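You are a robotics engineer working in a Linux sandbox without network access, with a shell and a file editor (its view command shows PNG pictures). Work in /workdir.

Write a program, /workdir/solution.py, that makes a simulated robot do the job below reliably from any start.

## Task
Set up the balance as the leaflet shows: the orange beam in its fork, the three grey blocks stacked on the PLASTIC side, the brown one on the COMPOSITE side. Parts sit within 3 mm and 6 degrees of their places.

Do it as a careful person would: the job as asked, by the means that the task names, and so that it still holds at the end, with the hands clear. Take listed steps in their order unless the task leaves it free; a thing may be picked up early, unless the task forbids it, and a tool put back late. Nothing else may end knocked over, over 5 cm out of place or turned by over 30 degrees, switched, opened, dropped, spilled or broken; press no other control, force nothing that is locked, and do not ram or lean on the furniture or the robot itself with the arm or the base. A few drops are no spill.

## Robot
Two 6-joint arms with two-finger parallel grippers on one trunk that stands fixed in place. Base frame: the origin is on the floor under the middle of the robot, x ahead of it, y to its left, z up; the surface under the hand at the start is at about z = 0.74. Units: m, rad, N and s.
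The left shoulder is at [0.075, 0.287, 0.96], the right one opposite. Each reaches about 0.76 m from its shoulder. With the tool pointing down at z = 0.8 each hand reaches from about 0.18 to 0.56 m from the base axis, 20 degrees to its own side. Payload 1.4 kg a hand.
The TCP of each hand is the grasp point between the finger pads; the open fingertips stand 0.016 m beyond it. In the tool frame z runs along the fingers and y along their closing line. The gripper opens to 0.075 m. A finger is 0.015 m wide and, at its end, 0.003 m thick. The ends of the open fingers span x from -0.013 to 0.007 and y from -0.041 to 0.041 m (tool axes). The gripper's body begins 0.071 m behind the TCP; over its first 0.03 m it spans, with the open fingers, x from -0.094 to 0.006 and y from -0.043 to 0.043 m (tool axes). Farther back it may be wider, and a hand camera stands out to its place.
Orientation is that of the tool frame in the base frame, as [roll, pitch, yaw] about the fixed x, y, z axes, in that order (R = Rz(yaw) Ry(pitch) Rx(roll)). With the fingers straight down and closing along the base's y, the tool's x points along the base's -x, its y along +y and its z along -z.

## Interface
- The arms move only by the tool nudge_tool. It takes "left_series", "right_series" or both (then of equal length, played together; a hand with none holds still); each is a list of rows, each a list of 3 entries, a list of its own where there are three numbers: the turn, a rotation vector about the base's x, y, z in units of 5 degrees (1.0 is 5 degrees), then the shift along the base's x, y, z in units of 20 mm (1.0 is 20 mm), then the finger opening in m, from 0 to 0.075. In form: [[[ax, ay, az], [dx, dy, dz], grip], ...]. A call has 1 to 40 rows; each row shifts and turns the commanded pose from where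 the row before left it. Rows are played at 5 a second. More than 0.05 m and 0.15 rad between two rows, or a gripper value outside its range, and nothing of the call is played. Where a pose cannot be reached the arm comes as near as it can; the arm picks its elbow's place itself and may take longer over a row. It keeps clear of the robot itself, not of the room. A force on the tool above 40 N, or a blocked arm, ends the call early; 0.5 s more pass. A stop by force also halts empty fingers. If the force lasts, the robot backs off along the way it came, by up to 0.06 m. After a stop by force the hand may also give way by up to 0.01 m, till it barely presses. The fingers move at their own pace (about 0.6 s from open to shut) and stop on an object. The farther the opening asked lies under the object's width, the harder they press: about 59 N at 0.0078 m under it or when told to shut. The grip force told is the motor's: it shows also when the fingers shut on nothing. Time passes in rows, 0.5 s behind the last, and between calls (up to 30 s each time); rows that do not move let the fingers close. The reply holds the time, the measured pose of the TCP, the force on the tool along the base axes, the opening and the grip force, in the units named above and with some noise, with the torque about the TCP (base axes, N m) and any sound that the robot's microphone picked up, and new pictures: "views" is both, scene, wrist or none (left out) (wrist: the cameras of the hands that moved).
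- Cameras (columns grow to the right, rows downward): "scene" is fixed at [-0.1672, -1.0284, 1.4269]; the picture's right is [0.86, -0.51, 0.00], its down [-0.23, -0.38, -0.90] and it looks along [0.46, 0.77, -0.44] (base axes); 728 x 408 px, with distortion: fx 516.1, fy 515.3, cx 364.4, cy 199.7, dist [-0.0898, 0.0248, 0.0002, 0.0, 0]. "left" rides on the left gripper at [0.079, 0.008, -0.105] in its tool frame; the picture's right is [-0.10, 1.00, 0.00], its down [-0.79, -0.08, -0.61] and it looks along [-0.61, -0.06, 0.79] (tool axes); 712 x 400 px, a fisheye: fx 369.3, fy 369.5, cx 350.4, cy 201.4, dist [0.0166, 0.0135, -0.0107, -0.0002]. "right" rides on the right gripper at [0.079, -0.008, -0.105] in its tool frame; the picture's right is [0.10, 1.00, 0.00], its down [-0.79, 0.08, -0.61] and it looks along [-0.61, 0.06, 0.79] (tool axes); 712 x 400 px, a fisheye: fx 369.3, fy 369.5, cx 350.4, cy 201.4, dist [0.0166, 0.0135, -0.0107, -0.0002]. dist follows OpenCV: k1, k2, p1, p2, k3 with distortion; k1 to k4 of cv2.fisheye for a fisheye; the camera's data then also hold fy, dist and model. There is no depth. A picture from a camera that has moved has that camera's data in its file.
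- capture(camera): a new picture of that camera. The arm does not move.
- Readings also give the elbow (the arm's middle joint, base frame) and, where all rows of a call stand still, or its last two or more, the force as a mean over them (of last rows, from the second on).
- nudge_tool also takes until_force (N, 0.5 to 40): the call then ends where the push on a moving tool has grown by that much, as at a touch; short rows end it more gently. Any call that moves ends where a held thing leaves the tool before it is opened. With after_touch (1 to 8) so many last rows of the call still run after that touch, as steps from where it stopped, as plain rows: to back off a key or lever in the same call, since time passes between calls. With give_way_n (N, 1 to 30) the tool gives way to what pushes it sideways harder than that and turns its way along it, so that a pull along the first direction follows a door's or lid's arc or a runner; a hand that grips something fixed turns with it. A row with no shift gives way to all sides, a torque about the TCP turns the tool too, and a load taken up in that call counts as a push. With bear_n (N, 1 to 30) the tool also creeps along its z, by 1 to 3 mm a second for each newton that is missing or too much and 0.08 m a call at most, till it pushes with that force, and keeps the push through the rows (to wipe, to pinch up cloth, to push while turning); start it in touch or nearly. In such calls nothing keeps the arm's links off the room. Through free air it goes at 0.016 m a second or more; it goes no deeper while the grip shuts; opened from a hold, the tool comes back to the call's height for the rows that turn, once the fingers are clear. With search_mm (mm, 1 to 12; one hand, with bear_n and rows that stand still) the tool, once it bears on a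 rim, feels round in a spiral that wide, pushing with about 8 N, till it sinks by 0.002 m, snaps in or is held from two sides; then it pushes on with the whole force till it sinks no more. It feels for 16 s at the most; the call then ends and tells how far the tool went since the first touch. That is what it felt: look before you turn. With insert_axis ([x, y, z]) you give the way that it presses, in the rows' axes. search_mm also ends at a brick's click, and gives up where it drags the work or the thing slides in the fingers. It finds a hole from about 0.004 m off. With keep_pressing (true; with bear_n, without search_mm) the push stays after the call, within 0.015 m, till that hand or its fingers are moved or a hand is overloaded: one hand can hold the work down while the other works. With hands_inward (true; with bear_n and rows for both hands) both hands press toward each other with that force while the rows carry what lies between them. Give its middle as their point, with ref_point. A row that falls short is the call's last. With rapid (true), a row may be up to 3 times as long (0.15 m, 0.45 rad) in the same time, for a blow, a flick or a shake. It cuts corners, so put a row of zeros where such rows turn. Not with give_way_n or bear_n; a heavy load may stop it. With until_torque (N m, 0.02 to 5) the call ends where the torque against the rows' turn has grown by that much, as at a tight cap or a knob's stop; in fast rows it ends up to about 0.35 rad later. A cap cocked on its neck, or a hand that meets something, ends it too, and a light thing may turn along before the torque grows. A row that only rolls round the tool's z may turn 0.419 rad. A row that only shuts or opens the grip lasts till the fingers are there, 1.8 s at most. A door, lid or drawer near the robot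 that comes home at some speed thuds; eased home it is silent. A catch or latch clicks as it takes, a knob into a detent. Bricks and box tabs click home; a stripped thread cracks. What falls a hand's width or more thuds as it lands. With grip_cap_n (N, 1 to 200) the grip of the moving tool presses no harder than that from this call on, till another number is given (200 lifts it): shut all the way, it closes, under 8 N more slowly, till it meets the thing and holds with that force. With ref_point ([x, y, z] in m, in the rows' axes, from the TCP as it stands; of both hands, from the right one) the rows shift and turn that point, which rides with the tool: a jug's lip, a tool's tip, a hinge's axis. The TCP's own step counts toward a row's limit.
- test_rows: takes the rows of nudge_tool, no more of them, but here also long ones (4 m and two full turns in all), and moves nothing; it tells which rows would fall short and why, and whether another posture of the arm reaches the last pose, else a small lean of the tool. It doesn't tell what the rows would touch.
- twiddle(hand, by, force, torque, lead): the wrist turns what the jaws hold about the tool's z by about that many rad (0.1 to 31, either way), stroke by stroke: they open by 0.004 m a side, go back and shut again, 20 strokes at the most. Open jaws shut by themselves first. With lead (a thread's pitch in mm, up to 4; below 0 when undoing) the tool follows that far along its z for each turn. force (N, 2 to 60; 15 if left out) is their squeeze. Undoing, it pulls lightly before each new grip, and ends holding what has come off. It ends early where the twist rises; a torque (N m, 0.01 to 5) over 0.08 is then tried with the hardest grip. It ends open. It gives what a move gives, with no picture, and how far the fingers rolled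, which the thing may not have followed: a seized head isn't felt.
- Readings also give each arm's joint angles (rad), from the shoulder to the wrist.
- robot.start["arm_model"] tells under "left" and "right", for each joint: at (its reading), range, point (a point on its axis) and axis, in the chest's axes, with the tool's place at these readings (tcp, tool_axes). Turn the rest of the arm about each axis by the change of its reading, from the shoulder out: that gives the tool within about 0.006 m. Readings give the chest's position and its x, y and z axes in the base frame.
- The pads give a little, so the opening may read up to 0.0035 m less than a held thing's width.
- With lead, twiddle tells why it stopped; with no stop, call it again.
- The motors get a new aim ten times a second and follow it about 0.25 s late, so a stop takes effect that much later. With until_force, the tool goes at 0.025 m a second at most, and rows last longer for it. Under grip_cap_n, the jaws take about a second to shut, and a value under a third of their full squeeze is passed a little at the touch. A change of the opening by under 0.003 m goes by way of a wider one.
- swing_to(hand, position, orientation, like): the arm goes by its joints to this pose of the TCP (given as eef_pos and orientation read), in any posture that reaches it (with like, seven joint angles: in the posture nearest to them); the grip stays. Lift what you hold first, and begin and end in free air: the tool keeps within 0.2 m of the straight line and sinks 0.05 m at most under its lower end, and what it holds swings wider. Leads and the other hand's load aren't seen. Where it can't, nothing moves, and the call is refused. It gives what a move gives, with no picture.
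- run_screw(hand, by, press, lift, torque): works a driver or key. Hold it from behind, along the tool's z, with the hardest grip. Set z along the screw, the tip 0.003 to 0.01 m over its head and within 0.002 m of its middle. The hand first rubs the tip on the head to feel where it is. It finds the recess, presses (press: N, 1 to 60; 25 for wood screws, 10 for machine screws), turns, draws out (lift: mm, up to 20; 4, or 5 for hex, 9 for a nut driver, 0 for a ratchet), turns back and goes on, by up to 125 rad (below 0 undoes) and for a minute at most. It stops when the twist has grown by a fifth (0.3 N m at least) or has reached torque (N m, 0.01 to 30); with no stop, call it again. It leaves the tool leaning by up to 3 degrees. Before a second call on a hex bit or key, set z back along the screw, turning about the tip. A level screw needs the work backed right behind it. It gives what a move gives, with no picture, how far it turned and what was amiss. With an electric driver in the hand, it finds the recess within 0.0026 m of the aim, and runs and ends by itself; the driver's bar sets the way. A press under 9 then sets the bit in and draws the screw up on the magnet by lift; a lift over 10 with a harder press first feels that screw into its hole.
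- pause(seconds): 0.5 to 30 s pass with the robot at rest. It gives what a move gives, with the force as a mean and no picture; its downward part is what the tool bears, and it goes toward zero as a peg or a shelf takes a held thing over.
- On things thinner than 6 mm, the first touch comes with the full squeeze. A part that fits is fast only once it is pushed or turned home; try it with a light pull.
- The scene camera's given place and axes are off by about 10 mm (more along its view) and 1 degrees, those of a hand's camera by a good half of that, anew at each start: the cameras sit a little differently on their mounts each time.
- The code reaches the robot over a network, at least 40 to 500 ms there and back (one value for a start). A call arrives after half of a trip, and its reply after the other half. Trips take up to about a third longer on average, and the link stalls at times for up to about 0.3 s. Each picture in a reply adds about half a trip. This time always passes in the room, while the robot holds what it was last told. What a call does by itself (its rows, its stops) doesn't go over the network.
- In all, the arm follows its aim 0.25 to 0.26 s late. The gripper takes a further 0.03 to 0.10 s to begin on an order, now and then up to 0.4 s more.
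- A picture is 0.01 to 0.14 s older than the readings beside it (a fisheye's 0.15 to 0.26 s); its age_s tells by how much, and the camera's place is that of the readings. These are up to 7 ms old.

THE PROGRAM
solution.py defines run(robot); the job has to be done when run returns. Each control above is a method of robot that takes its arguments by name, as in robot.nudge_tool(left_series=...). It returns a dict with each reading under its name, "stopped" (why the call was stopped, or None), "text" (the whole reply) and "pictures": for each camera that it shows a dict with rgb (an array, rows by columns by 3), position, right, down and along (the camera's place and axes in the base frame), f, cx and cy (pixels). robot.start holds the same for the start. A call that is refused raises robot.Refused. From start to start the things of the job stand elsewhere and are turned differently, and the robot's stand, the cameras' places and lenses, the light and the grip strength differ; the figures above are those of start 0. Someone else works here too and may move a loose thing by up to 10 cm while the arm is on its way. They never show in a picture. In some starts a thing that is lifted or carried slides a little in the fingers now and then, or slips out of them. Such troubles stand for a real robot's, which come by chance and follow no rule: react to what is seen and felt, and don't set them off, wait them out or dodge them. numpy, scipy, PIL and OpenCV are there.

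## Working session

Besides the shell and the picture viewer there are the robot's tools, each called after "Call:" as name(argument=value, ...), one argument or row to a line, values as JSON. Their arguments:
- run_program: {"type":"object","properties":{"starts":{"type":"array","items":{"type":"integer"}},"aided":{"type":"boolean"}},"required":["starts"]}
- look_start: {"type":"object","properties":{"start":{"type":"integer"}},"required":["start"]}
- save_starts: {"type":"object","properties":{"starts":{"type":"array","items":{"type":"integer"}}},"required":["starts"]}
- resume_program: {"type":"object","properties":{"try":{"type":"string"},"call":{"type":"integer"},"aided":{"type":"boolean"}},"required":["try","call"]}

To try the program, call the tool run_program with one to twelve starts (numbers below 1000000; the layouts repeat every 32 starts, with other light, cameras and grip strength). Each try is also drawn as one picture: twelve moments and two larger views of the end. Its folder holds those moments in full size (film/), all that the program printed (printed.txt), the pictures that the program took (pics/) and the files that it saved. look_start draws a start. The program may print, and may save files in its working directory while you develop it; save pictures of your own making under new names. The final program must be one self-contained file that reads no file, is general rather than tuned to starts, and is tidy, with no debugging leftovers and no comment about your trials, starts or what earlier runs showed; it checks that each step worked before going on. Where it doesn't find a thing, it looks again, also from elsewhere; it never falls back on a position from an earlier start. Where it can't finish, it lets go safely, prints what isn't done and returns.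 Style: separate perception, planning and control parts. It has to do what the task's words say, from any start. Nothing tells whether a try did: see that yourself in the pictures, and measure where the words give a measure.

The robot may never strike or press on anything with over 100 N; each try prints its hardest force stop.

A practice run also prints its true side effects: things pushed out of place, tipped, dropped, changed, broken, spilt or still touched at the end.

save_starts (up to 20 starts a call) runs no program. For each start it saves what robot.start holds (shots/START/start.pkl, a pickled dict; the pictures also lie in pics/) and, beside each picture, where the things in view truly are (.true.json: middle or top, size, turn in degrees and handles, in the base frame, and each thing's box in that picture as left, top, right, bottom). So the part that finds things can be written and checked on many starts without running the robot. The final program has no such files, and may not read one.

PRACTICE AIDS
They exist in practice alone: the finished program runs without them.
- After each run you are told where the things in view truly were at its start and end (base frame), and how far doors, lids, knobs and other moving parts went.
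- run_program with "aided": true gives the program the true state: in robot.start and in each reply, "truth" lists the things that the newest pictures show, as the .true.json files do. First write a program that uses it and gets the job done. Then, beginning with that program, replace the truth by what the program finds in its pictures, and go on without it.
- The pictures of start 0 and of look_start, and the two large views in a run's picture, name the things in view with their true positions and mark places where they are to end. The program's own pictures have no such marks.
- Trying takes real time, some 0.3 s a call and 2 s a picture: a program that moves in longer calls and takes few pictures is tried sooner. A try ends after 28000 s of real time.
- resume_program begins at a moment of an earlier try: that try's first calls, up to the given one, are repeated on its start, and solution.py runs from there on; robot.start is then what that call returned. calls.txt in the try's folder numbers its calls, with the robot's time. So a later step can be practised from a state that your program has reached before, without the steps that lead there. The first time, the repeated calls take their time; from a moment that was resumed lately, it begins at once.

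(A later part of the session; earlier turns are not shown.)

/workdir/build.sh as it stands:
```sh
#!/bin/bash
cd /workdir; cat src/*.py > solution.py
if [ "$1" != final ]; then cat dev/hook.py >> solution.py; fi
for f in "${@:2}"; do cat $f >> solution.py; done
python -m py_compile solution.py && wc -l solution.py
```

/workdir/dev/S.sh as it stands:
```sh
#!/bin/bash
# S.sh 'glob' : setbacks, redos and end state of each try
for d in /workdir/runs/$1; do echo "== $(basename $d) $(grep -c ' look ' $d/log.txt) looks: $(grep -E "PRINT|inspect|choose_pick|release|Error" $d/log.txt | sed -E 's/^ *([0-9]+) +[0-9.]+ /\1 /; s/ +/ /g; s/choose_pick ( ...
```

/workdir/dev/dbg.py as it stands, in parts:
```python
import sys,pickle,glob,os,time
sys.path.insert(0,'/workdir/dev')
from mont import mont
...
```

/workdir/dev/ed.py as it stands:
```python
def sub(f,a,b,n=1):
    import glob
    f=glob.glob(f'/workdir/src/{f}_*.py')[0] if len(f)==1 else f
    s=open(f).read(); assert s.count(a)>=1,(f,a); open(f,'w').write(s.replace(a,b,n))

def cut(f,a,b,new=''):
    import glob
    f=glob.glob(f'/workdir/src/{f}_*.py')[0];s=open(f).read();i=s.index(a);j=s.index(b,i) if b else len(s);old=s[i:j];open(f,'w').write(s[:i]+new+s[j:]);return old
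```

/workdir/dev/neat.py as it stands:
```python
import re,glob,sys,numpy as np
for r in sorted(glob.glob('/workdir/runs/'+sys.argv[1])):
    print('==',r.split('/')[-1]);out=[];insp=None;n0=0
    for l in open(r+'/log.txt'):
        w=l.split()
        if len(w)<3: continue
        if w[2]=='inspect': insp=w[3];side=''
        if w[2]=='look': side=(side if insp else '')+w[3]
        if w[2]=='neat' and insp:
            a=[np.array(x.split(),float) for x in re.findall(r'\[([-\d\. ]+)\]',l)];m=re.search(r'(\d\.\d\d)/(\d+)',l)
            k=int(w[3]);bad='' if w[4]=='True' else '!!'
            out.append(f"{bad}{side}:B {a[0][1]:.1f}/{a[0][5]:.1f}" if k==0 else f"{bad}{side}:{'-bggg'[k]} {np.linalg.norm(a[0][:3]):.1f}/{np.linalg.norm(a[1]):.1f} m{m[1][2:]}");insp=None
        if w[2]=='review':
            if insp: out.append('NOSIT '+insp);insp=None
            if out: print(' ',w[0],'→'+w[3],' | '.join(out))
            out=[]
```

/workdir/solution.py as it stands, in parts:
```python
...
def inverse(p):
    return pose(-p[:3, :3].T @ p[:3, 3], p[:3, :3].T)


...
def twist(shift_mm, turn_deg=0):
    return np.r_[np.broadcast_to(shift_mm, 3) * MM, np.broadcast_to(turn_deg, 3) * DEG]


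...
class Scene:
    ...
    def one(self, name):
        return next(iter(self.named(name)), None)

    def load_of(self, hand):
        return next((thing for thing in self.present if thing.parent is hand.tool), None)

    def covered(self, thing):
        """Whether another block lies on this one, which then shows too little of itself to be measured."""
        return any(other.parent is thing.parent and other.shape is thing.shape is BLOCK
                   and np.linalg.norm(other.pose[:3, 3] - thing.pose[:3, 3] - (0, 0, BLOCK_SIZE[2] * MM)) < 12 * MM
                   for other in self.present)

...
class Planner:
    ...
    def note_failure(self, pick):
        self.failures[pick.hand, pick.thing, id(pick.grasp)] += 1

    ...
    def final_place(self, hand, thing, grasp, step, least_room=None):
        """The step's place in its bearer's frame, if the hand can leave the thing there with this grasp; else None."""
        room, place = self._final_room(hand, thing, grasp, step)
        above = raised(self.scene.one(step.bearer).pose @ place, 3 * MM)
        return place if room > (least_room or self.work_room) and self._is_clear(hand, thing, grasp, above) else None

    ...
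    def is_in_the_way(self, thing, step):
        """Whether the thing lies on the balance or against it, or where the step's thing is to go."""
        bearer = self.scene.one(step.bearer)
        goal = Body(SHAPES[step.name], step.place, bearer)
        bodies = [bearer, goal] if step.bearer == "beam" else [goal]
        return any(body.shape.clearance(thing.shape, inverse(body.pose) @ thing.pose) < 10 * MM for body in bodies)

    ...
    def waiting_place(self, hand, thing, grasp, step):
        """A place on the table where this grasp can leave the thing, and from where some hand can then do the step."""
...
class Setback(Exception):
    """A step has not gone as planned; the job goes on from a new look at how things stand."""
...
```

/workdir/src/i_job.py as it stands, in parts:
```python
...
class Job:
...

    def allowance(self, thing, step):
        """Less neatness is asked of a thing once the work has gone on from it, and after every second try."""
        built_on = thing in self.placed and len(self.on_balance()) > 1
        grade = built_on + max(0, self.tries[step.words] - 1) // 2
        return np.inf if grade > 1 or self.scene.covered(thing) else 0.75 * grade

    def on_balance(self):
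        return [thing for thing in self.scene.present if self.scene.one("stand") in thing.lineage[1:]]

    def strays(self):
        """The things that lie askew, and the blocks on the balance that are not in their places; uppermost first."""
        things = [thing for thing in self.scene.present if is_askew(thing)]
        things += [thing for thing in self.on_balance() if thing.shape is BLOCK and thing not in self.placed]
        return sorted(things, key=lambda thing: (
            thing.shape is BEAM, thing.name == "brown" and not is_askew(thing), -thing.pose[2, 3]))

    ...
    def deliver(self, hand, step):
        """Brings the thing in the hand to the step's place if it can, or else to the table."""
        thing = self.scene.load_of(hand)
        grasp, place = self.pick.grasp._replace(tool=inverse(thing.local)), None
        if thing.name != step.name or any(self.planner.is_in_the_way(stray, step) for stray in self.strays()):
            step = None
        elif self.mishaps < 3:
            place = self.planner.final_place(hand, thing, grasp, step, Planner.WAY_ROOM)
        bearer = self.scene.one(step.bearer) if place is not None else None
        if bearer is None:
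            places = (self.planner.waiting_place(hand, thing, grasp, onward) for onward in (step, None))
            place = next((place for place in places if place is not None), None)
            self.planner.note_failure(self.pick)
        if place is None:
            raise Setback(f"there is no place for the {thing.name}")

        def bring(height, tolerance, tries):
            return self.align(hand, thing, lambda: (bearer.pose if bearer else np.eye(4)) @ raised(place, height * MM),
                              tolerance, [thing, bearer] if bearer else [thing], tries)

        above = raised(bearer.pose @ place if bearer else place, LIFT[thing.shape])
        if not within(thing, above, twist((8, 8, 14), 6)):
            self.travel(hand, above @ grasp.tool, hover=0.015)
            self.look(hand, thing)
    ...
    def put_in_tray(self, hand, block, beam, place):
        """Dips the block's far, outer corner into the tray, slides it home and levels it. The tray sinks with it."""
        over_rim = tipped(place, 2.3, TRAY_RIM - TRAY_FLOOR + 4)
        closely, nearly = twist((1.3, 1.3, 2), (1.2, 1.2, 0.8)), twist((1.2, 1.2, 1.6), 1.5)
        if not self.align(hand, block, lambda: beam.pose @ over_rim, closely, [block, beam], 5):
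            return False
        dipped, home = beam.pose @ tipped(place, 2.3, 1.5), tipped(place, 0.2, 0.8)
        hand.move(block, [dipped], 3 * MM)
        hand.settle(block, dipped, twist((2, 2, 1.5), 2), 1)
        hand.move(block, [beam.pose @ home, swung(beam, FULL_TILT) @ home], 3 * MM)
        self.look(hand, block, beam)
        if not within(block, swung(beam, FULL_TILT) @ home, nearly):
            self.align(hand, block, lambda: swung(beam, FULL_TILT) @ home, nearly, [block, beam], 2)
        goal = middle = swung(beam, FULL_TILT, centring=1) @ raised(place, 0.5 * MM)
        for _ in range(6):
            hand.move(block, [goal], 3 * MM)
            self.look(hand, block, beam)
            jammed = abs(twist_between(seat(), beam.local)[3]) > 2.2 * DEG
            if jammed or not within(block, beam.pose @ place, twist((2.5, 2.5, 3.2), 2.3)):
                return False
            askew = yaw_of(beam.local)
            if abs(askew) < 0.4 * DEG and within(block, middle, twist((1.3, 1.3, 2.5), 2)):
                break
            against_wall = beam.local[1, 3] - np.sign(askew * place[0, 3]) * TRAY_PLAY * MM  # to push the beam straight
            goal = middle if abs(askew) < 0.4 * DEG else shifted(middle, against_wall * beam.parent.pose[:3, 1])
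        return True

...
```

```bash
cd /workdir && cat src/f* src/h*
```

```text
# ======================================================================================================================
# Perception: the state of the job, kept up to date from picture to picture
# ======================================================================================================================

SHAPES = {"stand": STAND, "leaflet": LEAFLET, "beam": BEAM, "brown": BLOCK, "grey": BLOCK}
WANTED = {"stand": 1, "leaflet": 1, "beam": 1, "brown": 1, "grey": 3}
CERTAIN, SURE, FAIR = 0.9, 0.8, 0.6  # shares of matched edge points
ALL_YAWS = np.arange(0, 180, 6) * DEG
LEAFLET_YAWS = np.arange(-110, -69, 4) * DEG  # it faces the robot


def seat(tilt=0.0):
    """The beam's place in the stand's frame; a tilt (degrees) above zero lowers the COMPOSITE tray."""
    return stepped(np.eye(4), twist((0, 0, SEAT_HEIGHT), (0, tilt, 0)))


def tray_place(end, level=0):
    """A block's place in the beam's frame, on the tray at this end (1 or -1) with so many blocks under it."""
    return flat_pose(end * TRAY_ARM * MM, 0, (TRAY_FLOOR + BLOCK_SIZE[2] * (level + 0.5)) * MM, np.pi / 2)


def is_lowest(local):
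    """Whether a block's pose in the beam's frame is at the bottom of a stack."""
    return local[2, 3] < (TRAY_FLOOR + BLOCK_SIZE[2]) * MM


def lying_flat(local):
    """A block's pose in the beam's frame, brought flat onto the nearest level of a stack."""
    level = max(0, round((local[2, 3] / MM - TRAY_FLOOR) / BLOCK_SIZE[2] - 0.5))
    return flat_pose(*local[:2, 3], tray_place(1, level)[2, 3], yaw_of(local))


def squared_up(local):
    """The same, and brought to the middle of the nearer tray."""
    x, _, z = lying_flat(local)[:3, 3]
    return flat_pose(np.copysign(TRAY_ARM * MM, x), 0, z, np.copysign(np.pi / 2, yaw_of(local)))


def flat_on_table(thing):
    return thing.shape.on_table(*thing.pose[:2, 3], yaw_of(thing.pose))


def is_askew(thing):
    """Whether a loose thing lies other than upright on the table, as it may after a fall."""
    return thing.parent is None and not within(thing, flat_on_table(thing), twist(5, 3))


def prior_of(thing, doubted=False, shown=1.0):
    """Where the thing should be, given what bears it, and how far off it may well be; more so once it is doubted.

    A block on the beam of which only a small share is shown stays where the better views have put it.
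    """
    if is_askew(thing):
        return thing.local, spread(4, 3) if doubted else spread(1.5, 1)
    if thing.parent is None:
        return flat_on_table(thing), spread((6, 6, 0.1), (0.05, 0.05, 5))
    if thing.parent.shape is STAND:
        return seat(), spread((0.7, 2.5, 0.5), (0.5, 4, 1.9))
    if thing.parent.shape is BEAM:
        play = 4 if doubted else 0.7 if shown > 0.45 else 0.05
        return (squared_up if doubted else lying_flat)(thing.local), spread((play, play, 0.2), (0.2, 0.2, play))
    return thing.local, carried_over(spread((5, 1, 5), (1.5, 6, 1.5)) if doubted else spread(0.35, 0.35), thing.local)


def refit(view, thing, bodies):
    """Searches for a doubted thing round where it should be. A block in a tray may prove to be riding on the rim."""
    priors, fits = [prior_of(thing, doubted=True)], []
    if thing.parent and thing.parent.shape is BEAM and is_lowest(thing.local):
        on_rim = raised(squared_up(thing.local), (TRAY_RIM - TRAY_FLOOR) / 2 * MM)
        priors.append((on_rim, spread((3, 3, 1), (7, 4, 3))))
    for prior in priors:
        thing.local = prior[0]
        fits.append(Fit(view, [thing], bodies, {thing: prior}, 200))
    fit = fits[-1] if fits[-1].match[thing] > max(CERTAIN, fits[0].match[thing] + 0.06) else fits[0]
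    set_poses(fit.poses)
    return fit


def share_shown(view, thing, bodies):
    """The share of the thing that the picture should show, 0 if it is too far away to tell much."""
    if distance(view.camera.pose, thing.pose) > (0.6 if thing.shape is BLOCK else 0.85):
        return 0.0
    return view.unhidden(thing, thing.shape.points[::5], bodies).mean()


class Ground:
    """The rectangle of table that is known to be there: under the things found, and as far out as it was seen bare."""

    CELL, MIDDLE = 0.01, 150

    def __init__(self, frame):
        self.frame = frame
        self.bare = np.zeros((2 * self.MIDDLE, 2 * self.MIDDLE), bool)
        self.box = np.full((2, 2), self.MIDDLE)

    @property
    def bounds(self):
        """The low and the high corner, in the ground's frame."""
        return (self.box - self.MIDDLE) * self.CELL

    def _cells(self, points):
        return np.round(apply(inverse(self.frame), points)[:, :2] / self.CELL).astype(int) + self.MIDDLE

    def add_thing(self, thing):
        cells = np.vstack([self.box, self._cells(apply(thing.pose, thing.shape.corners))])
        self.box = np.array([cells.min(0), cells.max(0)])

    def add_bare(self, points):
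        self.bare[tuple(self._cells(points).T)] = True
        for axis, (end, way) in itertools.product((0, 1), enumerate((-1, 1))):
            strips = np.moveaxis(self.bare, axis, 0)[:, slice(*self.box[:, 1 - axis])].mean(1)
            while strips[self.box[end, axis] + way * np.arange(2, 7)].max() > 0.7:
                self.box[end, axis] += way

    def insets(self, points, widened_to=None):
        """How far the points lie inside the left, near, right and far side; these may be moved out to more points."""
        corners = self.bounds
        if widened_to is not None:
            corners = np.vstack([corners, apply(inverse(self.frame), widened_to)[:, :2]])
        flat = apply(inverse(self.frame), points)[..., :2]
        return np.concatenate([flat - corners.min(0), corners.max(0) - flat], -1)


class Scene:
    """The things found so far. Each one's parent is what bears it: the stand, the beam, a hand, or None (the table)."""

    def __init__(self):
        self.things = []
        self.ground = None

    @property
    def present(self):
        return [thing for thing in self.things if not thing.lost]

    def named(self, name):
        return [thing for thing in self.present if thing.name == name]

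    def one(self, name):
        return next(iter(self.named(name)), None)

    def load_of(self, hand):
        return next((thing for thing in self.present if thing.parent is hand.tool), None)

    def covered(self, thing):
        """Whether another block lies on this one, which then shows too little of itself to be measured."""
        return any(other.parent is thing.parent and other.shape is thing.shape is BLOCK
                   and np.linalg.norm(other.pose[:3, 3] - thing.pose[:3, 3] - (0, 0, BLOCK_SIZE[2] * MM)) < 12 * MM
                   for other in self.present)

    def missing(self):
        return [name for name, count in WANTED.items() if len(self.named(name)) < count]

    def lose(self, thing):
        """Notes that the thing, and what it bore, is no longer where it was."""
        for other in [other for other in self.things if thing in other.lineage]:
            other.attach(None)
            other.lost = True

    @staticmethod
    def set_down(thing, bearer):
        """Notes that the thing, which hangs just over its bearer (None for the table), is let go."""
        thing.attach(bearer)
        if bearer is None:
            thing.local = flat_on_table(thing)
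        elif thing.shape is BEAM:
            thing.local = flat_pose(0, thing.local[1, 3], SEAT_HEIGHT * MM, wrapped(2 * yaw_of(thing.local)) / 2)
        else:
            thing.local = lying_flat(thing.local)

    def observe(self, hand, surveying=False, doubted=None):
        """Takes a picture with this hand's camera; returns the things that it confirms.

        A survey looks for more. A doubted thing is measured afresh, however well it fits where it was thought to be.
        """
        view = hand.picture()
        if not hand.calibration.begun and not self._find_stand(view, hand):
            return []
        seen = self._track(view, hand, doubted)
        stand = self.one("stand")
        if (stand not in seen and share_shown(view, stand, self.present + [hand.tool]) > 0.6
                and self._find_stand(view, hand)):
            seen = self._track(view, hand, doubted)
        seen += self._discover(view, hand)
        if surveying:
            self.ground.add_bare(TopView(view, self.present + [hand.tool]).bare_table())
            fallen = self._discover_fallen(view, hand)
            seen += fallen + self._discover(view, hand) if fallen else []
        return seen

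    def _add(self, thing):
        """Takes in a thing that was found on the table, in place of a lost one of its kind."""
        lost = [other for other in self.things if other.lost and other.name == thing.name]
        if lost:
            self.things.remove(min(lost, key=lambda other: distance(other.pose, thing.pose)))
        self.things.append(thing)
        self.ground = self.ground or Ground(thing.pose)
        self.ground.add_thing(thing)

    def _find_stand(self, view, hand):
        """Searches for the stand, by which the hands' true poses are told."""
        for place in TopView(view, [hand.tool]).candidates(STAND, np.arange(0, 180, 10) * DEG, 1, 0.15):
            found, known, unfitted, fits = Body(STAND, place, name="stand"), self.one("stand"), hand.tool.local, []
            for x, yaw in itertools.product((0, -25, 25), (0, 180)):
                found.local, hand.tool.local = stepped(place, twist((x, 0, 0), (0, 0, yaw))), unfitted
                priors = {hand.tool: hand.calibration.prior(hand.reading),
                          found: (found.local, spread((12, 12, 0.1), (0.05, 0.05, 6)))}
                fits += [Fit(view, [found], [found, hand.tool], priors, 60) for _ in range(2)]
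            fit = max(fits, key=lambda fit: fit.merit)
            set_poses(fit.poses)
            if fit.match[found] < SURE or fit.seen[found] < 350:
                hand.tool.local = unfitted
                return False
            if known is None:
                self._add(found)
            elif hand.calibration.begun and distance(known.pose, found.pose) > 0.02:
                known.local = found.local
            else:
                hand.tool.local = known.pose @ inverse(found.pose) @ hand.tool.local
            return True
        return False

    def _track(self, view, hand, doubted):
        """Refits the things in view and the hand's pose, and marks the loose things that are plainly gone."""
        bodies = self.present + [hand.tool]
        before = {body: body.local for body in bodies}
        shown = {thing: share_shown(view, thing, bodies) for thing in self.present if thing.shape is not LEAFLET}
        priors = {thing: prior_of(thing, shown=shown[thing]) for thing in shown if thing.shape is not STAND}
        priors[hand.tool] = hand.calibration.prior(hand.reading)
        targets = [thing for thing in shown if shown[thing] > 0.15 and not self.covered(thing)]

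        def fit_together(guesses):
            free = {body: prior for body, prior in priors.items() if body in targets or body is hand.tool}
            return Fit(view, targets, bodies, free, guesses)

        matches = fit_together(100).match if targets else {}
        for thing in sorted(targets, key=lambda thing: len(thing.lineage)):
            if thing in priors and (matches[thing] < SURE or thing.parent is None or thing is doubted):
                thing.local = before[thing]
                fit = refit(view, thing, bodies)
                priors[thing], matches[thing] = fit.priors[thing], fit.match[thing]
            if matches[thing] < (SURE if is_askew(thing) else FAIR):
                thing.local = before[thing]
                targets.remove(thing)
                thing.lost = thing in priors and thing.parent is None and share_shown(view, thing, bodies) > 0.6
        if all(hand.tool in thing.lineage for thing in targets):
            hand.tool.local = before[hand.tool]
            return targets
        covariance = fit_together(0).covariance[hand.tool]
        hand.calibration.learn(hand.reading, hand.tool.local, covariance)
        return targets

    def _admit(self, thing, match, view, hand):
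        """Takes in a fitted thing if the picture bears it out, one like it is missing and it could lie there."""
        bodies = self.present + [hand.tool, thing]
        if thing.shape is BLOCK:
            thing.name = block_colour(view, thing, bodies)
        was_here = any(other.lost and distance(other.pose, thing.pose) < 10 * MM for other in self.things)
        if (match < (CERTAIN if is_askew(thing) else SURE) or thing.name not in self.missing()
                or share_shown(view, thing, bodies) < (0.3 if was_here or thing.shape is LEAFLET else 0.55)):
            return False
        gaps = {other: other.shape.clearance(thing.shape, inverse(other.pose) @ thing.pose) for other in self.things}
        height = apply(thing.pose, thing.shape.corners)[:, 2].min() - TABLE
        if min(height, *(gaps[other] for other in self.present)) < -6 * MM or min(height, *gaps.values()) > 6 * MM:
            return False
        if any(other.shape.gap(apply(inverse(other.pose), thing.pose[None, :3, 3]))[0] < 0 for other in self.present):
            return False
        self._add(thing)
        return True

    def _discover(self, view, hand):
        """Searches for the missing things, upright on the table."""
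        found = []
        for name, yaws, count in (("leaflet", LEAFLET_YAWS, 6), ("beam", ALL_YAWS, 2), ("grey", ALL_YAWS, 10)):
            shape = SHAPES[name]
            if shape in map(SHAPES.get, self.missing()):
                places = [flat_on_table(thing) for thing in self.things if thing.lost and thing.shape is shape]
                for place in TopView(view, self.present + [hand.tool]).candidates(shape, yaws, count) + places:
                    thing = Body(shape, place, name=name)
                    fit = Fit(view, [thing], self.present + [hand.tool, thing], {thing: prior_of(thing)}, 40)
                    found += [thing] if self._admit(thing, fit.match[thing], view, hand) else []
        return found

    def _discover_fallen(self, view, hand):
        """Searches for the things that were lost, in any stance and also on top of others."""
        lost, fits = {thing.shape: thing.name for thing in self.things if thing.lost}, []
        top = TopView(view, self.named("leaflet") + [hand.tool], self.present if lost else [])
        for shape, name in lost.items():
            cells = top.grid(20)
            near = np.linalg.norm(cells - view.camera.pose[:3, 3], axis=2) < 0.45
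            area = near & (self.ground.insets(cells).min(2) > 0.01)
            for place in top.fallen_candidates(shape, area):
                thing = Body(shape, place, name=name)
                for tilt in (12, 5):
                    priors = {thing: (thing.local, spread(7, tilt))}
                    fit = Fit(view, [thing], self.present + [hand.tool, thing], priors, 80)
                fits.append((fit.match[thing] + fit.merit / 1000, fit.match[thing], thing))
        fits.sort(key=lambda fit: -fit[0])
        return [thing for _, match, thing in fits if self._admit(thing, match, view, hand)]


# ======================================================================================================================
# Control: one hand
# ======================================================================================================================

class Setback(Exception):
    """A step has not gone as planned; the job goes on from a new look at how things stand."""


def camera_pose(picture):
    axes = np.array([picture["right"], picture["down"], picture["along"]]).T
    return pose(picture["position"], Rotation.from_matrix(axes).as_matrix())


def paced(poses, pace):
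    """One pose a row along the stretch, eased at both ends, and at most `pace` (m) apart."""
    lengths = [np.hypot(distance(a, b), 0.2 * np.linalg.norm(turn_vector(inverse(a) @ b)))
               for a, b in zip(poses, poses[1:])]
    marks = np.r_[0, np.cumsum(lengths)]
    count = int(marks[-1] / pace + 2 * min(1, marks[-1] / pace)) + 1
    speeds = np.minimum(np.minimum(np.arange(count) + 1, count - np.arange(count)), 3)
    places = np.interp(marks[-1] * np.cumsum(speeds) / speeds.sum(), marks, np.arange(len(poses)))
    return [blend(poses[k], poses[k + 1], place - k) for place in places for k in [min(int(place), len(poses) - 2)]]


class Drive:
    """The soft joints of an arm. A joint only moves once its aim leads it by more than its friction and its play."""

    PLAY = np.array([2.7, 0, 0, 0, 1.5, 1.0]) * 1e-3       # rad to either side, between a motor and its link
    FRICTION = np.array([4.2, 0, 8.2, 4.8, 6.5, 6]) * 1e-3  # rad to either side, between an aim and its motor
    FRICTION_PER_LOAD = np.array([0, 1.75, 0, 0, 0, 0]) * 1e-3
    GIVE = np.array([0, 18, 18, 160, 160, 160]) * 1e-3      # rad for each N m of what the hand carries
    CLEAR_STEP = 3e-3                                       # rad; a smaller step is not driven in full

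    def __init__(self, arm, reading):
        self.arm = arm
        self.motors = self.links = self.aim = arm.solve([reading])[0]
        self.bias = np.zeros(6)  # the lead at which a joint is in the middle between its two ways
        self.weight, self.centre = 0.0, np.zeros(3)  # of what is carried, in N and in the tool's frame

    def sag(self, joints):
        tools, points, axes = self.arm.chain(joints)
        return self.GIVE * (np.cross(apply(tools, self.centre[None]) - points, (0, 0, -self.weight)) * axes).sum(2)

    def _leads(self, joints):
        return self.bias - self.sag(joints)

    def _widths(self, joints):
        return self.PLAY + self.FRICTION + self.FRICTION_PER_LOAD * np.abs(self.arm.load(joints))

    def aims(self, path):
        """The aims that take the links along a path of joint angles, and the way in which each moves at its end."""
        leads, widths = self._leads(path), self._widths(path)
        ways, aims = 0.5 * np.clip((self.aim - self.links - leads[0]) / widths[0], -1, 1), []
        for joints, step, width in zip(path + leads, np.diff(path, axis=0, prepend=[self.links]), widths):
            ways = np.clip(ways + step / self.CLEAR_STEP, -1, 1)
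            aims.append(joints + ways * width)
        return np.array(aims), ways

    def update(self, aim, reading, ways):
        """Takes in where the motors have got to."""
        before, self.aim, self.motors = self.links, *self.arm.solve([aim, reading])
        self.links = np.clip(self.links, self.motors - self.PLAY, self.motors + self.PLAY)
        width, lead = self._widths(self.links[None])[0], self.aim - self.links - self._leads(self.links[None])[0]
        slid = (np.abs(ways) == 1) & (np.abs(self.links - before) > self.CLEAR_STEP)
        self.bias += 0.7 * (lead - np.where(slid, ways * width, np.clip(lead, -width, width)))


class Hand:
    """Moves one arm and takes its pictures. `tool` is where the hand truly is, `aim` what the arm was last told."""

    ROWS = 40  # the most that a call takes

    def __init__(self, robot, side):
        self.robot, self.side, self.sign = robot, side, 1 if side == "left" else -1
        self.arm = Arm(robot.start, side)
        self.calibration = Calibration(self.arm)
        self.tool = Body(None, np.eye(4), name="hand")
        self.grip = FULL_OPENING
        self.aim = self._pose_in(robot.start)
        self.drive = Drive(self.arm, self.aim)
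        self._read(robot.start, np.zeros(6))
        self.mount = inverse(self.aim) @ camera_pose(robot.start["pictures"][side])
        self.camera = Body(None, self.mount, self.tool)

    @property
    def shoulder(self):
        return self.arm.points[0] + (*self.calibration.errors[18:], 0)

    def aloft(self, x=0.29, y=0.39):
        """A pose high over the table, so far out to the arm's own side; as given, it is where the hand is parked."""
        return self.calibration.tool(tool_pose((x, y * self.sign, 1.0)))

    def _pose_in(self, reply):
        rotation = Rotation.from_euler("xyz", reply[self.side + "_orientation"])
        return pose(reply[self.side + "_eef_pos"], rotation.as_matrix())

    def _read(self, reply, ways):
        self.drive.update(self.aim, self._pose_in(reply), ways)
        self.reading = self.arm.chain(self.drive.links[None])[0][0]
        self.width = reply[self.side + "_width"]
        self.tool.shape, self.tool.local = hand_shape(round(self.width / MM)), self.calibration.tool(self.reading)

    def _play(self, aims, ways=np.zeros(6)):
        """Sends the arm through these commanded poses, one a row."""
        rows = []
        for aim in aims:
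            for part in paced([self.aim, aim], 0.012) if distance(self.aim, aim) > 0.045 else [aim]:
                change = np.r_[turn_vector(part @ inverse(self.aim)) / (5 * DEG), (part - self.aim)[:3, 3] / (20 * MM)]
                rows.append([change[:3].tolist(), change[3:].tolist(), float(self.grip)])
                self.aim = part
        for first in range(0, len(rows), self.ROWS):
            try:
                reply = self.robot.nudge_tool(**{self.side + "_series": rows[first:first + self.ROWS]}, views="none")
            except self.robot.Refused as refusal:
                reply = {**self.robot.pause(seconds=0.5), "stopped": str(refusal)}
            if reply["stopped"]:
                self.aim = self._pose_in(reply)
                self._read(reply, np.zeros(6))
                raise Setback(f"the {self.side} arm was stopped ({reply['stopped']})")
        self._read(reply, ways)

    def picture(self):
        return View(self.robot.capture(camera=self.side)["pictures"][self.side], self.camera)

    def find_mount(self):
        """Finds how the camera sits on the hand, by the open fingers; if these show badly, before another backdrop."""
        if fit_mount(self.picture(), self.tool, self.mount) < FAIR:
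            self.move(self.tool, [self.aloft(0.36, 0.2)], 0.022)
            fit_mount(self.picture(), self.tool, self.mount)
            self.move(self.tool, [self.aloft()], 0.022)

    def shut(self):
        self.grip = 0.0
        self._play([self.aim])

    def bear(self, thing):
        """Allows for the thing's weight from the next move on."""
        self.drive.weight, self.drive.centre = WEIGHTS[thing.name], apply(thing.local, CENTRES[thing.shape])[0]

    def let_go(self, opening):
        """Opens the fingers, and at once takes back what the arm was lifting, so that it does not spring up."""
        joints = self.drive.aim + self.drive.sag(self.drive.links[None])
        self.grip, self.drive.weight = opening, 0.0
        self._play(self.arm.chain(joints)[0][[0, 0]])

    def wait(self, rows=3):
        self._play([self.aim] * rows)

    def follow(self, stretches, pace):
        """Moves the tool along these stretches of true poses, easing through the corners between them."""
        tools = [self.tool.pose]
        for stretch in stretches:
            tools += paced([tools[-1], *stretch[1:]], pace)
        joints = self.calibration.joints(tools)
        aims, ways = self.drive.aims(self.drive.links + joints[1:] - joints[0])
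        self._play(self.arm.chain(aims[[*range(len(aims)), -1]])[0], ways)

    def move(self, body, goals, pace=6 * MM):
        """Takes the body, which is the tool or the thing in it, through these poses on straight lines."""
        tools = [self.tool.pose] + [goal @ inverse(body.pose) @ self.tool.pose for goal in goals]
        self.follow([line(start, end) for start, end in zip(tools, tools[1:])], pace)

    def lower(self, body, goal):
        """Takes the body down to the goal; says whether it has got about there, and not caught on something."""
        self.move(body, [goal])
        return body.pose[2, 3] - goal[2, 3] < 10 * MM

    def settle(self, body, goal, tolerance, tries=4):
        """Brings the body to the goal by the arm's readings; slight turns are let be."""
        for _ in range(tries):
            error = twist_between(goal, body.pose)
            if (np.abs(error) < tolerance).all():
                break
            self.move(body, [stepped(goal, error * (np.abs(error) < 0.4 * tolerance) * (0, 0, 0, 1, 1, 1))])
```

```bash
cd /workdir && export OMP_NUM_THREADS=1 && grep -n "BLOCK_SIZE =" src/* && grep -n -A4 "^def within" src/* && python - <<'E'
import sys
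sys.path.insert(0,'/workdir/dev')
from ed import *
cut('i','    def allowance(self','    def on_balance(self','''    def allowance(self, thing, step):
        """Less neatness is asked of a thing after every second try, and the further the work has gone on from it."""
        if self.scene.covered(thing):
            return np.inf
        count = len(self.on_balance())
        progress = count if thing in self.placed and count > 1 else 0
        return 0.75 * (max(0, self.tries[step.words] - 1) // 2) + 0.3 * progress

''')
sub('i','twist((2.5, 2.5, 3.2), 2.3)','twist((3.2, 2.5, 3.2), 2.3)')
cut('i','        thing = self.scene.load_of(hand)\n        grasp, place = self.pick.grasp','        def bring(height','''        thing = self.scene.load_of(hand)
        grasp = self.pick.grasp._replace(tool=inverse(thing.local))
        if thing.name != step.name or any(self.planner.is_in_the_way(stray, step) for stray in self.strays()):
            step = None
        place = final = self.planner.final_place(hand, thing, grasp, step, Planner.WAY_ROOM) if step else None
        if final is None or self.mishaps >= 3:
            spots = (self.planner.waiting_place(hand, thing, grasp, onward) for onward in (step, None))
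            place = next((spot for spot in spots if spot is not None), final)
            self.planner.note_failure(self.pick)
        if place is None:
            raise Setback(f"there is no place for the {thing.name}")
        bearer = self.scene.one(step.bearer) if place is final else None

''')
E
sed -n '/def deliver/,/def put_in_tray/p' src/i_job.py; cp -r src bak/src_20; ./build.sh final; awk 'length>120' solution.py; md5sum solution.py; cat dev/hook.py | head -80
```

```text
src/b_shapes.py:8:BLOCK_SIZE = np.array([90, 45, 20])
src/a_geometry.py:81:def within(body, goal, tolerance):
src/a_geometry.py-82-    return (np.abs(twist_between(goal, body.pose)) < tolerance).all()
src/a_geometry.py-83-
src/a_geometry.py-84-
src/a_geometry.py-85-def unit(vectors):
    def deliver(self, hand, step):
        """Brings the thing in the hand to the step's place if it can, or else to the table."""
        thing = self.scene.load_of(hand)
        grasp = self.pick.grasp._replace(tool=inverse(thing.local))
        if thing.name != step.name or any(self.planner.is_in_the_way(stray, step) for stray in self.strays()):
            step = None
        place = final = self.planner.final_place(hand, thing, grasp, step, Planner.WAY_ROOM) if step else None
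        if final is None or self.mishaps >= 3:
            spots = (self.planner.waiting_place(hand, thing, grasp, onward) for onward in (step, None))
            place = next((spot for spot in spots if spot is not None), final)
            self.planner.note_failure(self.pick)
        if place is None:
            raise Setback(f"there is no place for the {thing.name}")
        bearer = self.scene.one(step.bearer) if place is final else None

        def bring(height, tolerance, tries):
            return self.align(hand, thing, lambda: (bearer.pose if bearer else np.eye(4)) @ raised(place, height * MM),
                              tolerance, [thing, bearer] if bearer else [thing], tries)

        above = raised(bearer.pose @ place if bearer else place, LIFT[thing.shape])
        if not within(thing, above, twist((8, 8, 14), 6)):
            self.travel(hand, above @ grasp.tool, hover=0.015)
            self.look(hand, thing)
        bring(LIFT[thing.shape] / MM, ROUGHLY, 3)
        if bearer is None:
            there = bring(2, twist((5, 5, 2), (1.5, 1.5, 3)), 4)
        elif thing.shape is BEAM:
            there = (bring(27, twist((2.5, 1.6, 4.5), 1.5), 4)
                     and hand.lower(thing, bearer.pose @ raised(place, 9 * MM))
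                     and bring(9, twist((1.6, 1.4, 2.5), 1.2), 4)
                     and bring(1.5, twist((1.1, 0.6, 1.3), (1, 1.5, 0.5)), 7))
        elif goes_in_tray(step):
            there = self.put_in_tray(hand, thing, bearer, place)
        else:
            there = self.put_on_stack(hand, thing, bearer, place, step is STEPS[-1])
        if not there:
            raise Setback(f"the {thing.name} would not go to its place")
        if bearer:
            self.tries[step.words] += 1
        self.release(hand, thing, bearer, grasp)

    def put_in_tray(self, hand, block, beam, place):
1995 solution.py
631a589eb637e8912fbab2e01dd05cb6  solution.py


# ---------------------------------------------------------------- DEV HOOK
import pickle, traceback, time
np.set_printoptions(precision=1, suppress=True, linewidth=250)
DEV = dict(log=open("log.txt", "w"), n=0, obs=[], truth=None, t=0.0, job=None, calls=[])
def _md(t): return np.r_[t[:3] * 1e3, np.degrees(t[3:])]
def _log(*a): print(f"{DEV['n']:4d} {DEV['t']:6.1f}", *a, file=DEV["log"], flush=True)
_print = print
def print(*a, **k):
    if "file" not in k:
        _log("PRINT", *a); DEV["setbacks"] = DEV.get("setbacks", 0) + 1
        import sys
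        if sys.exc_info()[0] not in (None, Setback): _log(traceback.format_exc())
        if DEV["setbacks"] > 22: raise _Abort("too many setbacks")
    _print(*a, **k)
class _Abort(BaseException): pass
class _Robot:
    def __init__(s, robot): s.robot = robot; s.start = robot.start; s.Refused = robot.Refused
    def __getattr__(s, name):
        def call(**k):
            if DEV["n"] > 900: raise _Abort("too many calls")
            r = (DEV.get(name) or (lambda robot, **k: getattr(robot, name)(**k)))(s.robot, **k); DEV["n"] += 1; DEV["t"] = r.get("time_s", DEV["t"])
            if name == "capture": DEV["truth"] = r.pop("truth", None); DEV["pic"] = {a: b for a, b in r["pictures"][k["camera"]].items() if a != "rgb"}
            else:
                DEV["calls"].append((DEV["n"], k, {a: b for a, b in r.items() if a not in ("pictures", "truth")}))
                extra = [l for l in r["text"].split("\n") if not l.startswith(("left_", "right_", "time_s", "chest")) and "joints allow" not in l and "stops so far" not in l]
                if r["stopped"] or extra: _log("  REPLY", r["stopped"], extra)
            return r
        return call
def _state(job):
    things = job.scene.things; tools = [h.tool for h in job.hands]
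    return dict(things=[(t.name, t.local.copy(), None if t.parent is None else (tools + things).index(t.parent) if t.parent in tools + things else None, t.lost) for t in things],
                hands=[dict(tool=h.tool.local.copy(), width=h.width, cam=h.camera.local.copy(), mount=h.mount, reading=h.reading, aim=h.aim, grip=h.grip,
                            cal=(h.calibration.errors.copy(), h.calibration.covariance.copy(), h.calibration.remainder.copy(), h.calibration.begun)) for h in job.hands],
                ground=None if job.scene.ground is None else (job.scene.ground.frame, job.scene.ground.box.copy()))
_MATCH = {}
_fit = Fit.__init__
def _fit_logged(s, *a, **k):
    _fit(s, *a, **k); _MATCH.update({b: (s.match[b], s.seen[b]) for b in s.match})
Fit.__init__ = _fit_logged
_observe = Scene.observe
def _observe_logged(s, hand, *a, **k):
    job = DEV["job"]; before = _state(job); pred = hand.tool.local; t0 = time.process_time(); _MATCH.clear()
    seen = _observe(s, hand, *a, **k)
    DEV["obs"].append(dict(n=DEV["n"], side=hand.side, before=before, after=_state(job), truth=DEV["truth"], pic=DEV["pic"], seen=[s.things.index(t) for t in seen if t in s.things]))
    _log(f"  look {hand.side[0]}", _md(twist_between(pred, hand.tool.local)), " ".join(f"{t.name[:2]}{'' if t in seen else '?'}{'LOST' if t.lost else 'ASKEW' if is_askew(t) else ''}:{_MATCH[t][0]:.2f}/{_MATCH[t][1]}" for t in s.things if t in _MATCH), f"{time.process_time() - t0:.1f}s", _rel(job, hand, seen))
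    return seen
def _rel(job, hand, seen):
    beam, load, out = job.scene.one("beam"), job.scene.load_of(hand), ""
    if beam in seen and beam.parent and beam.parent.name == "stand":
        out += f"| beam {_md(twist_between(seat(), beam.local))}"
        if load in seen and len(job.placed) < 5:
            t = Body(load.shape, inverse(beam.pose) @ load.pose); m = misfit(t, STEPS[len(job.placed)])
            if np.abs(m[:3]).max() < 0.04: out += f" load {_md(m)}"
    if load in seen: out += f" inhand {_md(twist_between(job.pick.grasp.tool, inverse(load.local)))}"
    return out
Scene.observe = _observe_logged
def _trace(cls, name, after=None):
    f = getattr(cls, name, None)
    if f is None: return
    def g(s, *a, **k):
        if after is None: _log(name, *[getattr(x, "words", None) or getattr(x, "side", None) or getattr(x, "name", "") for x in a])
        t0 = time.process_time(); r = f(s, *a, **k)
        if after: _log(name, after(s, r, *a, **k), f"{time.process_time() - t0:.1f}s")
        return r
    setattr(cls, name, g)
for _n in ("fetch", "deliver", "take", "recover", "put_down", "wind_up", "release", "search", "put_in_tray", "put_on_stack"): _trace(Job, _n)
def _misfits(job): return " ".join(f"{t.name[:2]}{min((_md(misfit(t, st)) for st in STEPS if st.name == t.name), key=lambda m: np.abs(m[:3]).sum())}" for t in sorted(job.on_balance(), key=lambda t: (t.name, t.local[2, 3])) if t.parent.name in ("stand", "beam"))
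_trace(Job, "inspect")
_is_neat = is_neat
def is_neat(thing, step, earlier, allowance):
    r = _is_neat(thing, step, earlier, allowance); st = ""
    if thing.shape is BLOCK:
        tilt = 0 if step is STEPS[-1] else twist_between(seat(), thing.parent.local)[4] / DEG
        st = (thing.parent.local @ thing.local - seat(tilt) @ step.place)[:3, 3] * 1e3
    tr = [t for t in DEV["truth"] or [] if "centre" in t]
    tr = [(t["centre"], t.get("yaw")) for t in tr if {"beam": "beam", "brown": "compo", "grey": "plastic"}[thing.name] in t["name"] and t["centre"][2] > 0.76]
    _log("  neat", STEPS.index(step) if False else [s.words for s in STEPS].index(step.words), r, allowance, _md(misfit(thing, step)), st, "%.2f/%d" % _MATCH.get(thing, (0, 0)), max(tr, key=lambda t: t[0][2], default=None))
    return r
```

```bash
cd /workdir && cp solution.py bak/final_4.py && ./build.sh dev
```

```text
2094 solution.py
```

Call:
run_program(
  starts=[1047,231,209,223,215,1079],
  aided=true,
)

```text
start 1047: the program ran to its end; ended at 771 s after 400 calls; force stops 0; side effects: none; picture: runs/040_start1047/film.png
truly, at the start (base frame, m): orange beam middle [0.683, 0.532, 0.781], turned -68.0 degrees; plastic block middle [0.493, 0.032, 0.75], turned -119.0 degrees; plastic block middle [0.485, -0.341, 0.75], turned 29.0 degrees; plastic block middle [0.49, 0.209, 0.75], turned 144.0 degrees; composite block middle [0.554, -0.219, 0.75], turned 113.0 degrees
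truly, at the end (base frame, m): orange beam middle [0.627, 0.14, 0.807], turned -90.0 degrees; plastic block middle [0.626, 0.266, 0.801], turned -90.0 degrees; plastic block middle [0.628, 0.265, 0.821], turned 90.0 degrees; plastic block middle [0.627, 0.266, 0.781], turned 90.0 degrees; composite block middle [0.626, 0.016, 0.779], turned 90.0 degrees; vice jaw middle [0.232, -0.63, 0.95], slid to -0.0 (shut 0.0, open 0.08); vice screw bar middle [0.158, -0.63, 0.926], turned to -0.0 degrees (shut 0.0, open 200.0)
truly, parts that move: vice jaw slides from 0 (shut) to 80 (open) mm: -0 at the start, -0 to -0 on the way, -0 at the end; vice screw bar turns from 0 (shut) to 200 (open) degrees: -0 at the start, -0 to -0 on the way, -0 at the end
Setback: the left arm was stopped (stopped in row 5 (left hand): the held thing left the tool; the commanded pose is now the measured one).
Setback: the grey is no longer where it was.
Setback: the left arm was stopped (stopped in row 21 (left hand): the held thing left the tool; the commanded pose is now the measured one).
Setback: the left arm was stopped (stopped in row 17 (left hand): the held thing left the tool; the commanded pose is now the measured one).
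calls 400 time 770.7 placed 5

start 231: the program ran to its end; ended at 864 s after 385 calls; force stops 0; side effects: none; picture: runs/040_start231/film.png
truly, at the start (base frame, m): orange beam middle [0.41, 0.374, 0.781], turned -75.0 degrees; plastic block middle [0.418, -0.447, 0.75], turned 92.0 degrees; plastic block middle [0.417, -0.25, 0.75], turned -23.0 degrees; plastic block middle [0.317, 0.001, 0.75], turned -82.0 degrees; composite block middle [0.342, -0.132, 0.75], turned 94.0 degrees; balance stand middle [0.477, 0.04, 0.796], turned -90.0 degrees; balance leaflet middle [0.596, -0.345, 0.873], turned -90.0 degrees
truly, at the end (base frame, m): orange beam middle [0.477, 0.04, 0.807], turned -90.0 degrees; plastic block middle [0.477, 0.165, 0.82], turned -90.0 degrees; plastic block middle [0.478, 0.166, 0.8], turned 90.0 degrees; plastic block middle [0.477, 0.165, 0.78], turned -90.0 degrees; composite block middle [0.476, -0.085, 0.78], turned 90.0 degrees; balance leaflet middle [0.596, -0.345, 0.873], turned -90.0 degrees
truly, parts that move: vice jaw slides from 0 (shut) to 80 (open) mm: -0 at the start, -0 to -0 on the way, -0 at the end; vice screw bar turns from 0 (shut) to 200 (open) degrees: -0 at the start, -0 to -0 on the way, -0 at the end
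Setback: the left arm was stopped (stopped in row 10 (left hand): the held thing left the tool; the commanded pose is now the measured one).
Setback: the left camera does not show the beam where it should be.
Setback: the left camera does not show the beam where it should be.
Setback: the left arm was stopped (stopped in row 9 (left hand): the held thing left the tool; the commanded pose is now the measured one).
calls 385 time 863.4 placed 5

start 209: the program ran to its end; ended at 684 s after 397 calls; force stops 0; side effects: none; picture: runs/040_start209/film.png
truly, at the start (base frame, m): orange beam middle [0.669, 0.408, 0.781], turned 139.0 degrees; plastic block middle [0.581, -0.42, 0.75], turned 37.0 degrees; plastic block middle [0.467, -0.429, 0.75], turned -141.0 degrees; plastic block middle [0.482, 0.068, 0.75], turned 31.0 degrees; composite block middle [0.552, -0.271, 0.75], turned 71.0 degrees; vice jaw middle [0.232, -0.68, 0.95], slid to -0.0 (shut 0.0, open 0.08); vice screw bar middle [0.158, -0.68, 0.926], turned to -0.0 degrees (shut 0.0, open 200.0)
truly, at the end (base frame, m): orange beam middle [0.626, 0.09, 0.807], turned 90.0 degrees; plastic block middle [0.626, 0.215, 0.8], turned 90.0 degrees; plastic block middle [0.626, 0.214, 0.82], turned 90.0 degrees; plastic block middle [0.626, 0.215, 0.78], turned 90.0 degrees; composite block middle [0.627, -0.035, 0.78], turned 90.0 degrees; vice jaw middle [0.232, -0.68, 0.95], slid to -0.0 (shut 0.0, open 0.08); vice screw bar middle [0.158, -0.68, 0.926], turned to -0.0 degrees (shut 0.0, open 200.0)
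truly, parts that move: vice jaw slides from 0 (shut) to 80 (open) mm: -0 at the start, -0 to -0 on the way, -0 at the end; vice screw bar turns from 0 (shut) to 200 (open) degrees: -0 at the start, -0 to -0 on the way, -0 at the end
Setback: the beam is no longer where it was.
Setback: the left arm was stopped (stopped in row 8 (left hand): the held thing left the tool; the commanded pose is now the measured one).
Setback: the left arm was stopped (stopped in row 9 (left hand): the held thing left the tool; the commanded pose is now the measured one).
calls 397 time 684.2 placed 5

start 223: the program ran to its end; ended at 514 s after 218 calls; force stops 0; side effects: none; picture: runs/040_start223/film.png
truly, at the start (base frame, m): orange beam middle [0.619, 0.286, 0.781], turned 121.0 degrees; plastic block middle [0.437, -0.243, 0.75], turned -18.0 degrees; plastic block middle [0.516, -0.556, 0.75], turned 1.0 degrees; plastic block middle [0.435, -0.103, 0.75], turned 179.0 degrees; composite block middle [0.454, -0.366, 0.75], turned 21.0 degrees; balance stand middle [0.577, -0.06, 0.796], turned -90.0 degrees
truly, at the end (base frame, m): orange beam middle [0.577, -0.06, 0.807], turned 90.0 degrees; plastic block middle [0.578, 0.066, 0.8], turned -89.0 degrees; plastic block middle [0.577, 0.065, 0.82], turned 90.0 degrees; plastic block middle [0.577, 0.064, 0.78], turned -90.0 degrees; composite block middle [0.576, -0.185, 0.78], turned 90.0 degrees; balance leaflet middle [0.687, -0.447, 0.873], turned -90.0 degrees
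calls 218 time 513.5 placed 5

start 215: the program ran to its end; ended at 465 s after 254 calls; force stops 0; side effects: none; picture: runs/040_start215/film.png
truly, at the start (base frame, m): orange beam middle [0.683, 0.532, 0.781], turned -68.0 degrees; plastic block middle [0.493, 0.032, 0.75], turned -119.0 degrees; plastic block middle [0.485, -0.341, 0.75], turned 29.0 degrees; plastic block middle [0.49, 0.209, 0.75], turned 144.0 degrees; composite block middle [0.554, -0.219, 0.75], turned 113.0 degrees; balance stand middle [0.627, 0.14, 0.796], turned -90.0 degrees
truly, at the end (base frame, m): orange beam middle [0.627, 0.14, 0.807], turned -90.0 degrees; plastic block middle [0.627, 0.265, 0.8], turned -90.0 degrees; plastic block middle [0.627, 0.265, 0.82], turned 90.0 degrees; plastic block middle [0.627, 0.266, 0.78], turned 90.0 degrees; composite block middle [0.627, 0.015, 0.78], turned 90.0 degrees; vice jaw middle [0.232, -0.63, 0.95], slid to -0.0 (shut 0.0, open 0.08); vice screw bar middle [0.158, -0.63, 0.926], turned to -0.0 degrees (shut 0.0, open 200.0)
truly, parts that move: vice jaw slides from 0 (shut) to 80 (open) mm: -0 at the start, -0 to -0 on the way, -0 at the end; vice screw bar turns from 0 (shut) to 200 (open) degrees: -0 at the start, -0 to -0 on the way, -0 at the end
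calls 254 time 464.5 placed 5

start 1079: the program ran to its end; ended at 648 s after 304 calls; force stops 0; side effects: none; picture: runs/040_start1079/film.png
truly, at the start (base frame, m): orange beam middle [0.683, 0.532, 0.781], turned -68.0 degrees; plastic block middle [0.493, 0.032, 0.75], turned -119.0 degrees; plastic block middle [0.485, -0.341, 0.75], turned 29.0 degrees; plastic block middle [0.49, 0.209, 0.75], turned 144.0 degrees; composite block middle [0.554, -0.219, 0.75], turned 113.0 degrees; vice jaw middle [0.232, -0.63, 0.95], slid to -0.0 (shut 0.0, open 0.08); vice screw bar middle [0.158, -0.63, 0.926], turned to -0.0 degrees (shut 0.0, open 200.0)
truly, at the end (base frame, m): orange beam middle [0.627, 0.14, 0.807], turned -90.0 degrees; plastic block middle [0.626, 0.265, 0.8], turned -90.0 degrees; plastic block middle [0.625, 0.265, 0.82], turned 90.0 degrees; plastic block middle [0.627, 0.265, 0.78], turned 90.0 degrees; composite block middle [0.627, 0.015, 0.78], turned 91.0 degrees; vice jaw middle [0.232, -0.63, 0.95], slid to -0.0 (shut 0.0, open 0.08); vice screw bar middle [0.158, -0.63, 0.926], turned to -0.0 degrees (shut 0.0, open 200.0)
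truly, parts that move: vice jaw slides from 0 (shut) to 80 (open) mm: -0 at the start, -0 to -0 on the way, -0 at the end; vice screw bar turns from 0 (shut) to 200 (open) degrees: -0 at the start, -0 to -0 on the way, -0 at the end
Setback: the grey is no longer where it was.
Setback: the left arm was stopped (stopped in row 8 (left hand): the held thing left the tool; the commanded pose is now the measured one).
calls 304 time 647.3 placed 5
```

```bash
cd /workdir && export OMP_NUM_THREADS=1 && dev/S.sh '040*'; python dev/neat.py '040*' | grep -E '==|!!|NOSIT' | cut -c1-200; ./build.sh final; md5sum solution.py bak/final_4.py
```

```text
== 040_start1047 148 looks:  18l8be+ 54?be 57l3be 70 ! left SLIP 77l3be+ 104?be 107r1br+ 139?be 142?br 145r1br+ 172?be 175?br 178l0gr 185 ! grey is no longer where it was. 187l0gr 200 ! left SLIP 209l0gr+ 237?be 240?br 243?gr 246l0gr+ 269?be 272?br 275?gr 278l0gr+ 305?be 308?br 311?gr 314r0gr_ 334l0gr 355 ! left SLIP 358?br 361l0gr+ 390?be 393?br 396?gr
== 040_start1079 110 looks:  18l8be+ 46?be 49l3be+ 77?be 80r1br+ 110?be 113?br 116l0gr 122 ! grey is no longer where it was. 124?br 130l0gr+ 163?be 166?br 169?gr 172l0gr 183 ! left SLIP 186l0gr+ 211?be 214?br 217?gr 220r0gr_ 241l0gr+ 294?be 297?br 300?gr
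== 040_start209 142 looks:  18l3be 21 ! beam is no longer where it was. 23l3be 35 ! left SLIP 39l3be 48 ! left SLIP 52l3be+ 80?be 83r0br+ 111?be 114?br 117l0gr+ 149?be 152?br 155?gr 158r0gr_ 182l0gr+ 219?be 222?br 225?gr 228r0gr_ 253l0gr+ 301?be 304?br 307?gr 310l0gr+ 347?be 350?br 353?gr 356l0gr+ 387?be 390?br 393?gr
== 040_start215 97 looks:  18l8be+ 50?be 53l3be+ 75?be 78r1br+ 108?be 111?br 114l0gr+ 142?be 145?br 148?gr 151l0gr+ 176?be 179?br 182?gr 185r0gr_ 208l0gr+ 244?be 247?br 250?gr
== 040_start223 77 looks:  18l3be+ 49?be 52r0br+ 82?be 85?br 88l0gr+ 120?be 123?br 126?gr 129r1gr+ 159?be 162?br 165?gr 168r1gr+ 208?be 211?br 214?gr
== 040_start231 138 looks:  18l0be 29 ! left SLIP 32l0be 43 ! left camera does not show the beam. 49 ! left camera does not show the beam. 51 ! left SLIP 57l0be+ 89?be 92r2br_ 112l0br+ 147?be 150?br 153l2gr_ 174l0gr+ 204?be 207?br 210?gr 213r0gr_ 233l0gr+ 266?be 269?br 272?gr 275r0gr_ 295?br 298l0gr+ 338?be 341?br 344?gr 347l0gr+ 375?be 378?br 381?gr
== 040_start1047
  57 →0 !!l:B 1.3/-0.7
  145 →1 r:B 0.3/-0.2 | !!r:b 1.4/2.3 m98
  278 →3 l:B -0.5/-0.4 | l:b 1.7/2.8 m99 | !!l:g 1.0/1.5 m68
== 040_start1079
  49 →0 !!l:B 0.4/-1.0
== 040_start209
  310 →4 l:B -0.9/0.1 | l:b 0.9/1.7 m99 | !!l:g 2.3/2.2 m99
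  356 →4 l:B -1.3/0.1 | l:b 0.8/1.6 m99 | !!l:g 0.9/2.2 m77
== 040_start215
  53 →0 !!l:B -2.1/0.5
== 040_start223
== 040_start231
  347 →4 l:B -0.3/-0.2 | l:b 0.4/1.4 m99 | !!l:g 0.9/1.1 m82
1995 solution.py
631a589eb637e8912fbab2e01dd05cb6  solution.py
631a589eb637e8912fbab2e01dd05cb6  bak/final_4.py
```

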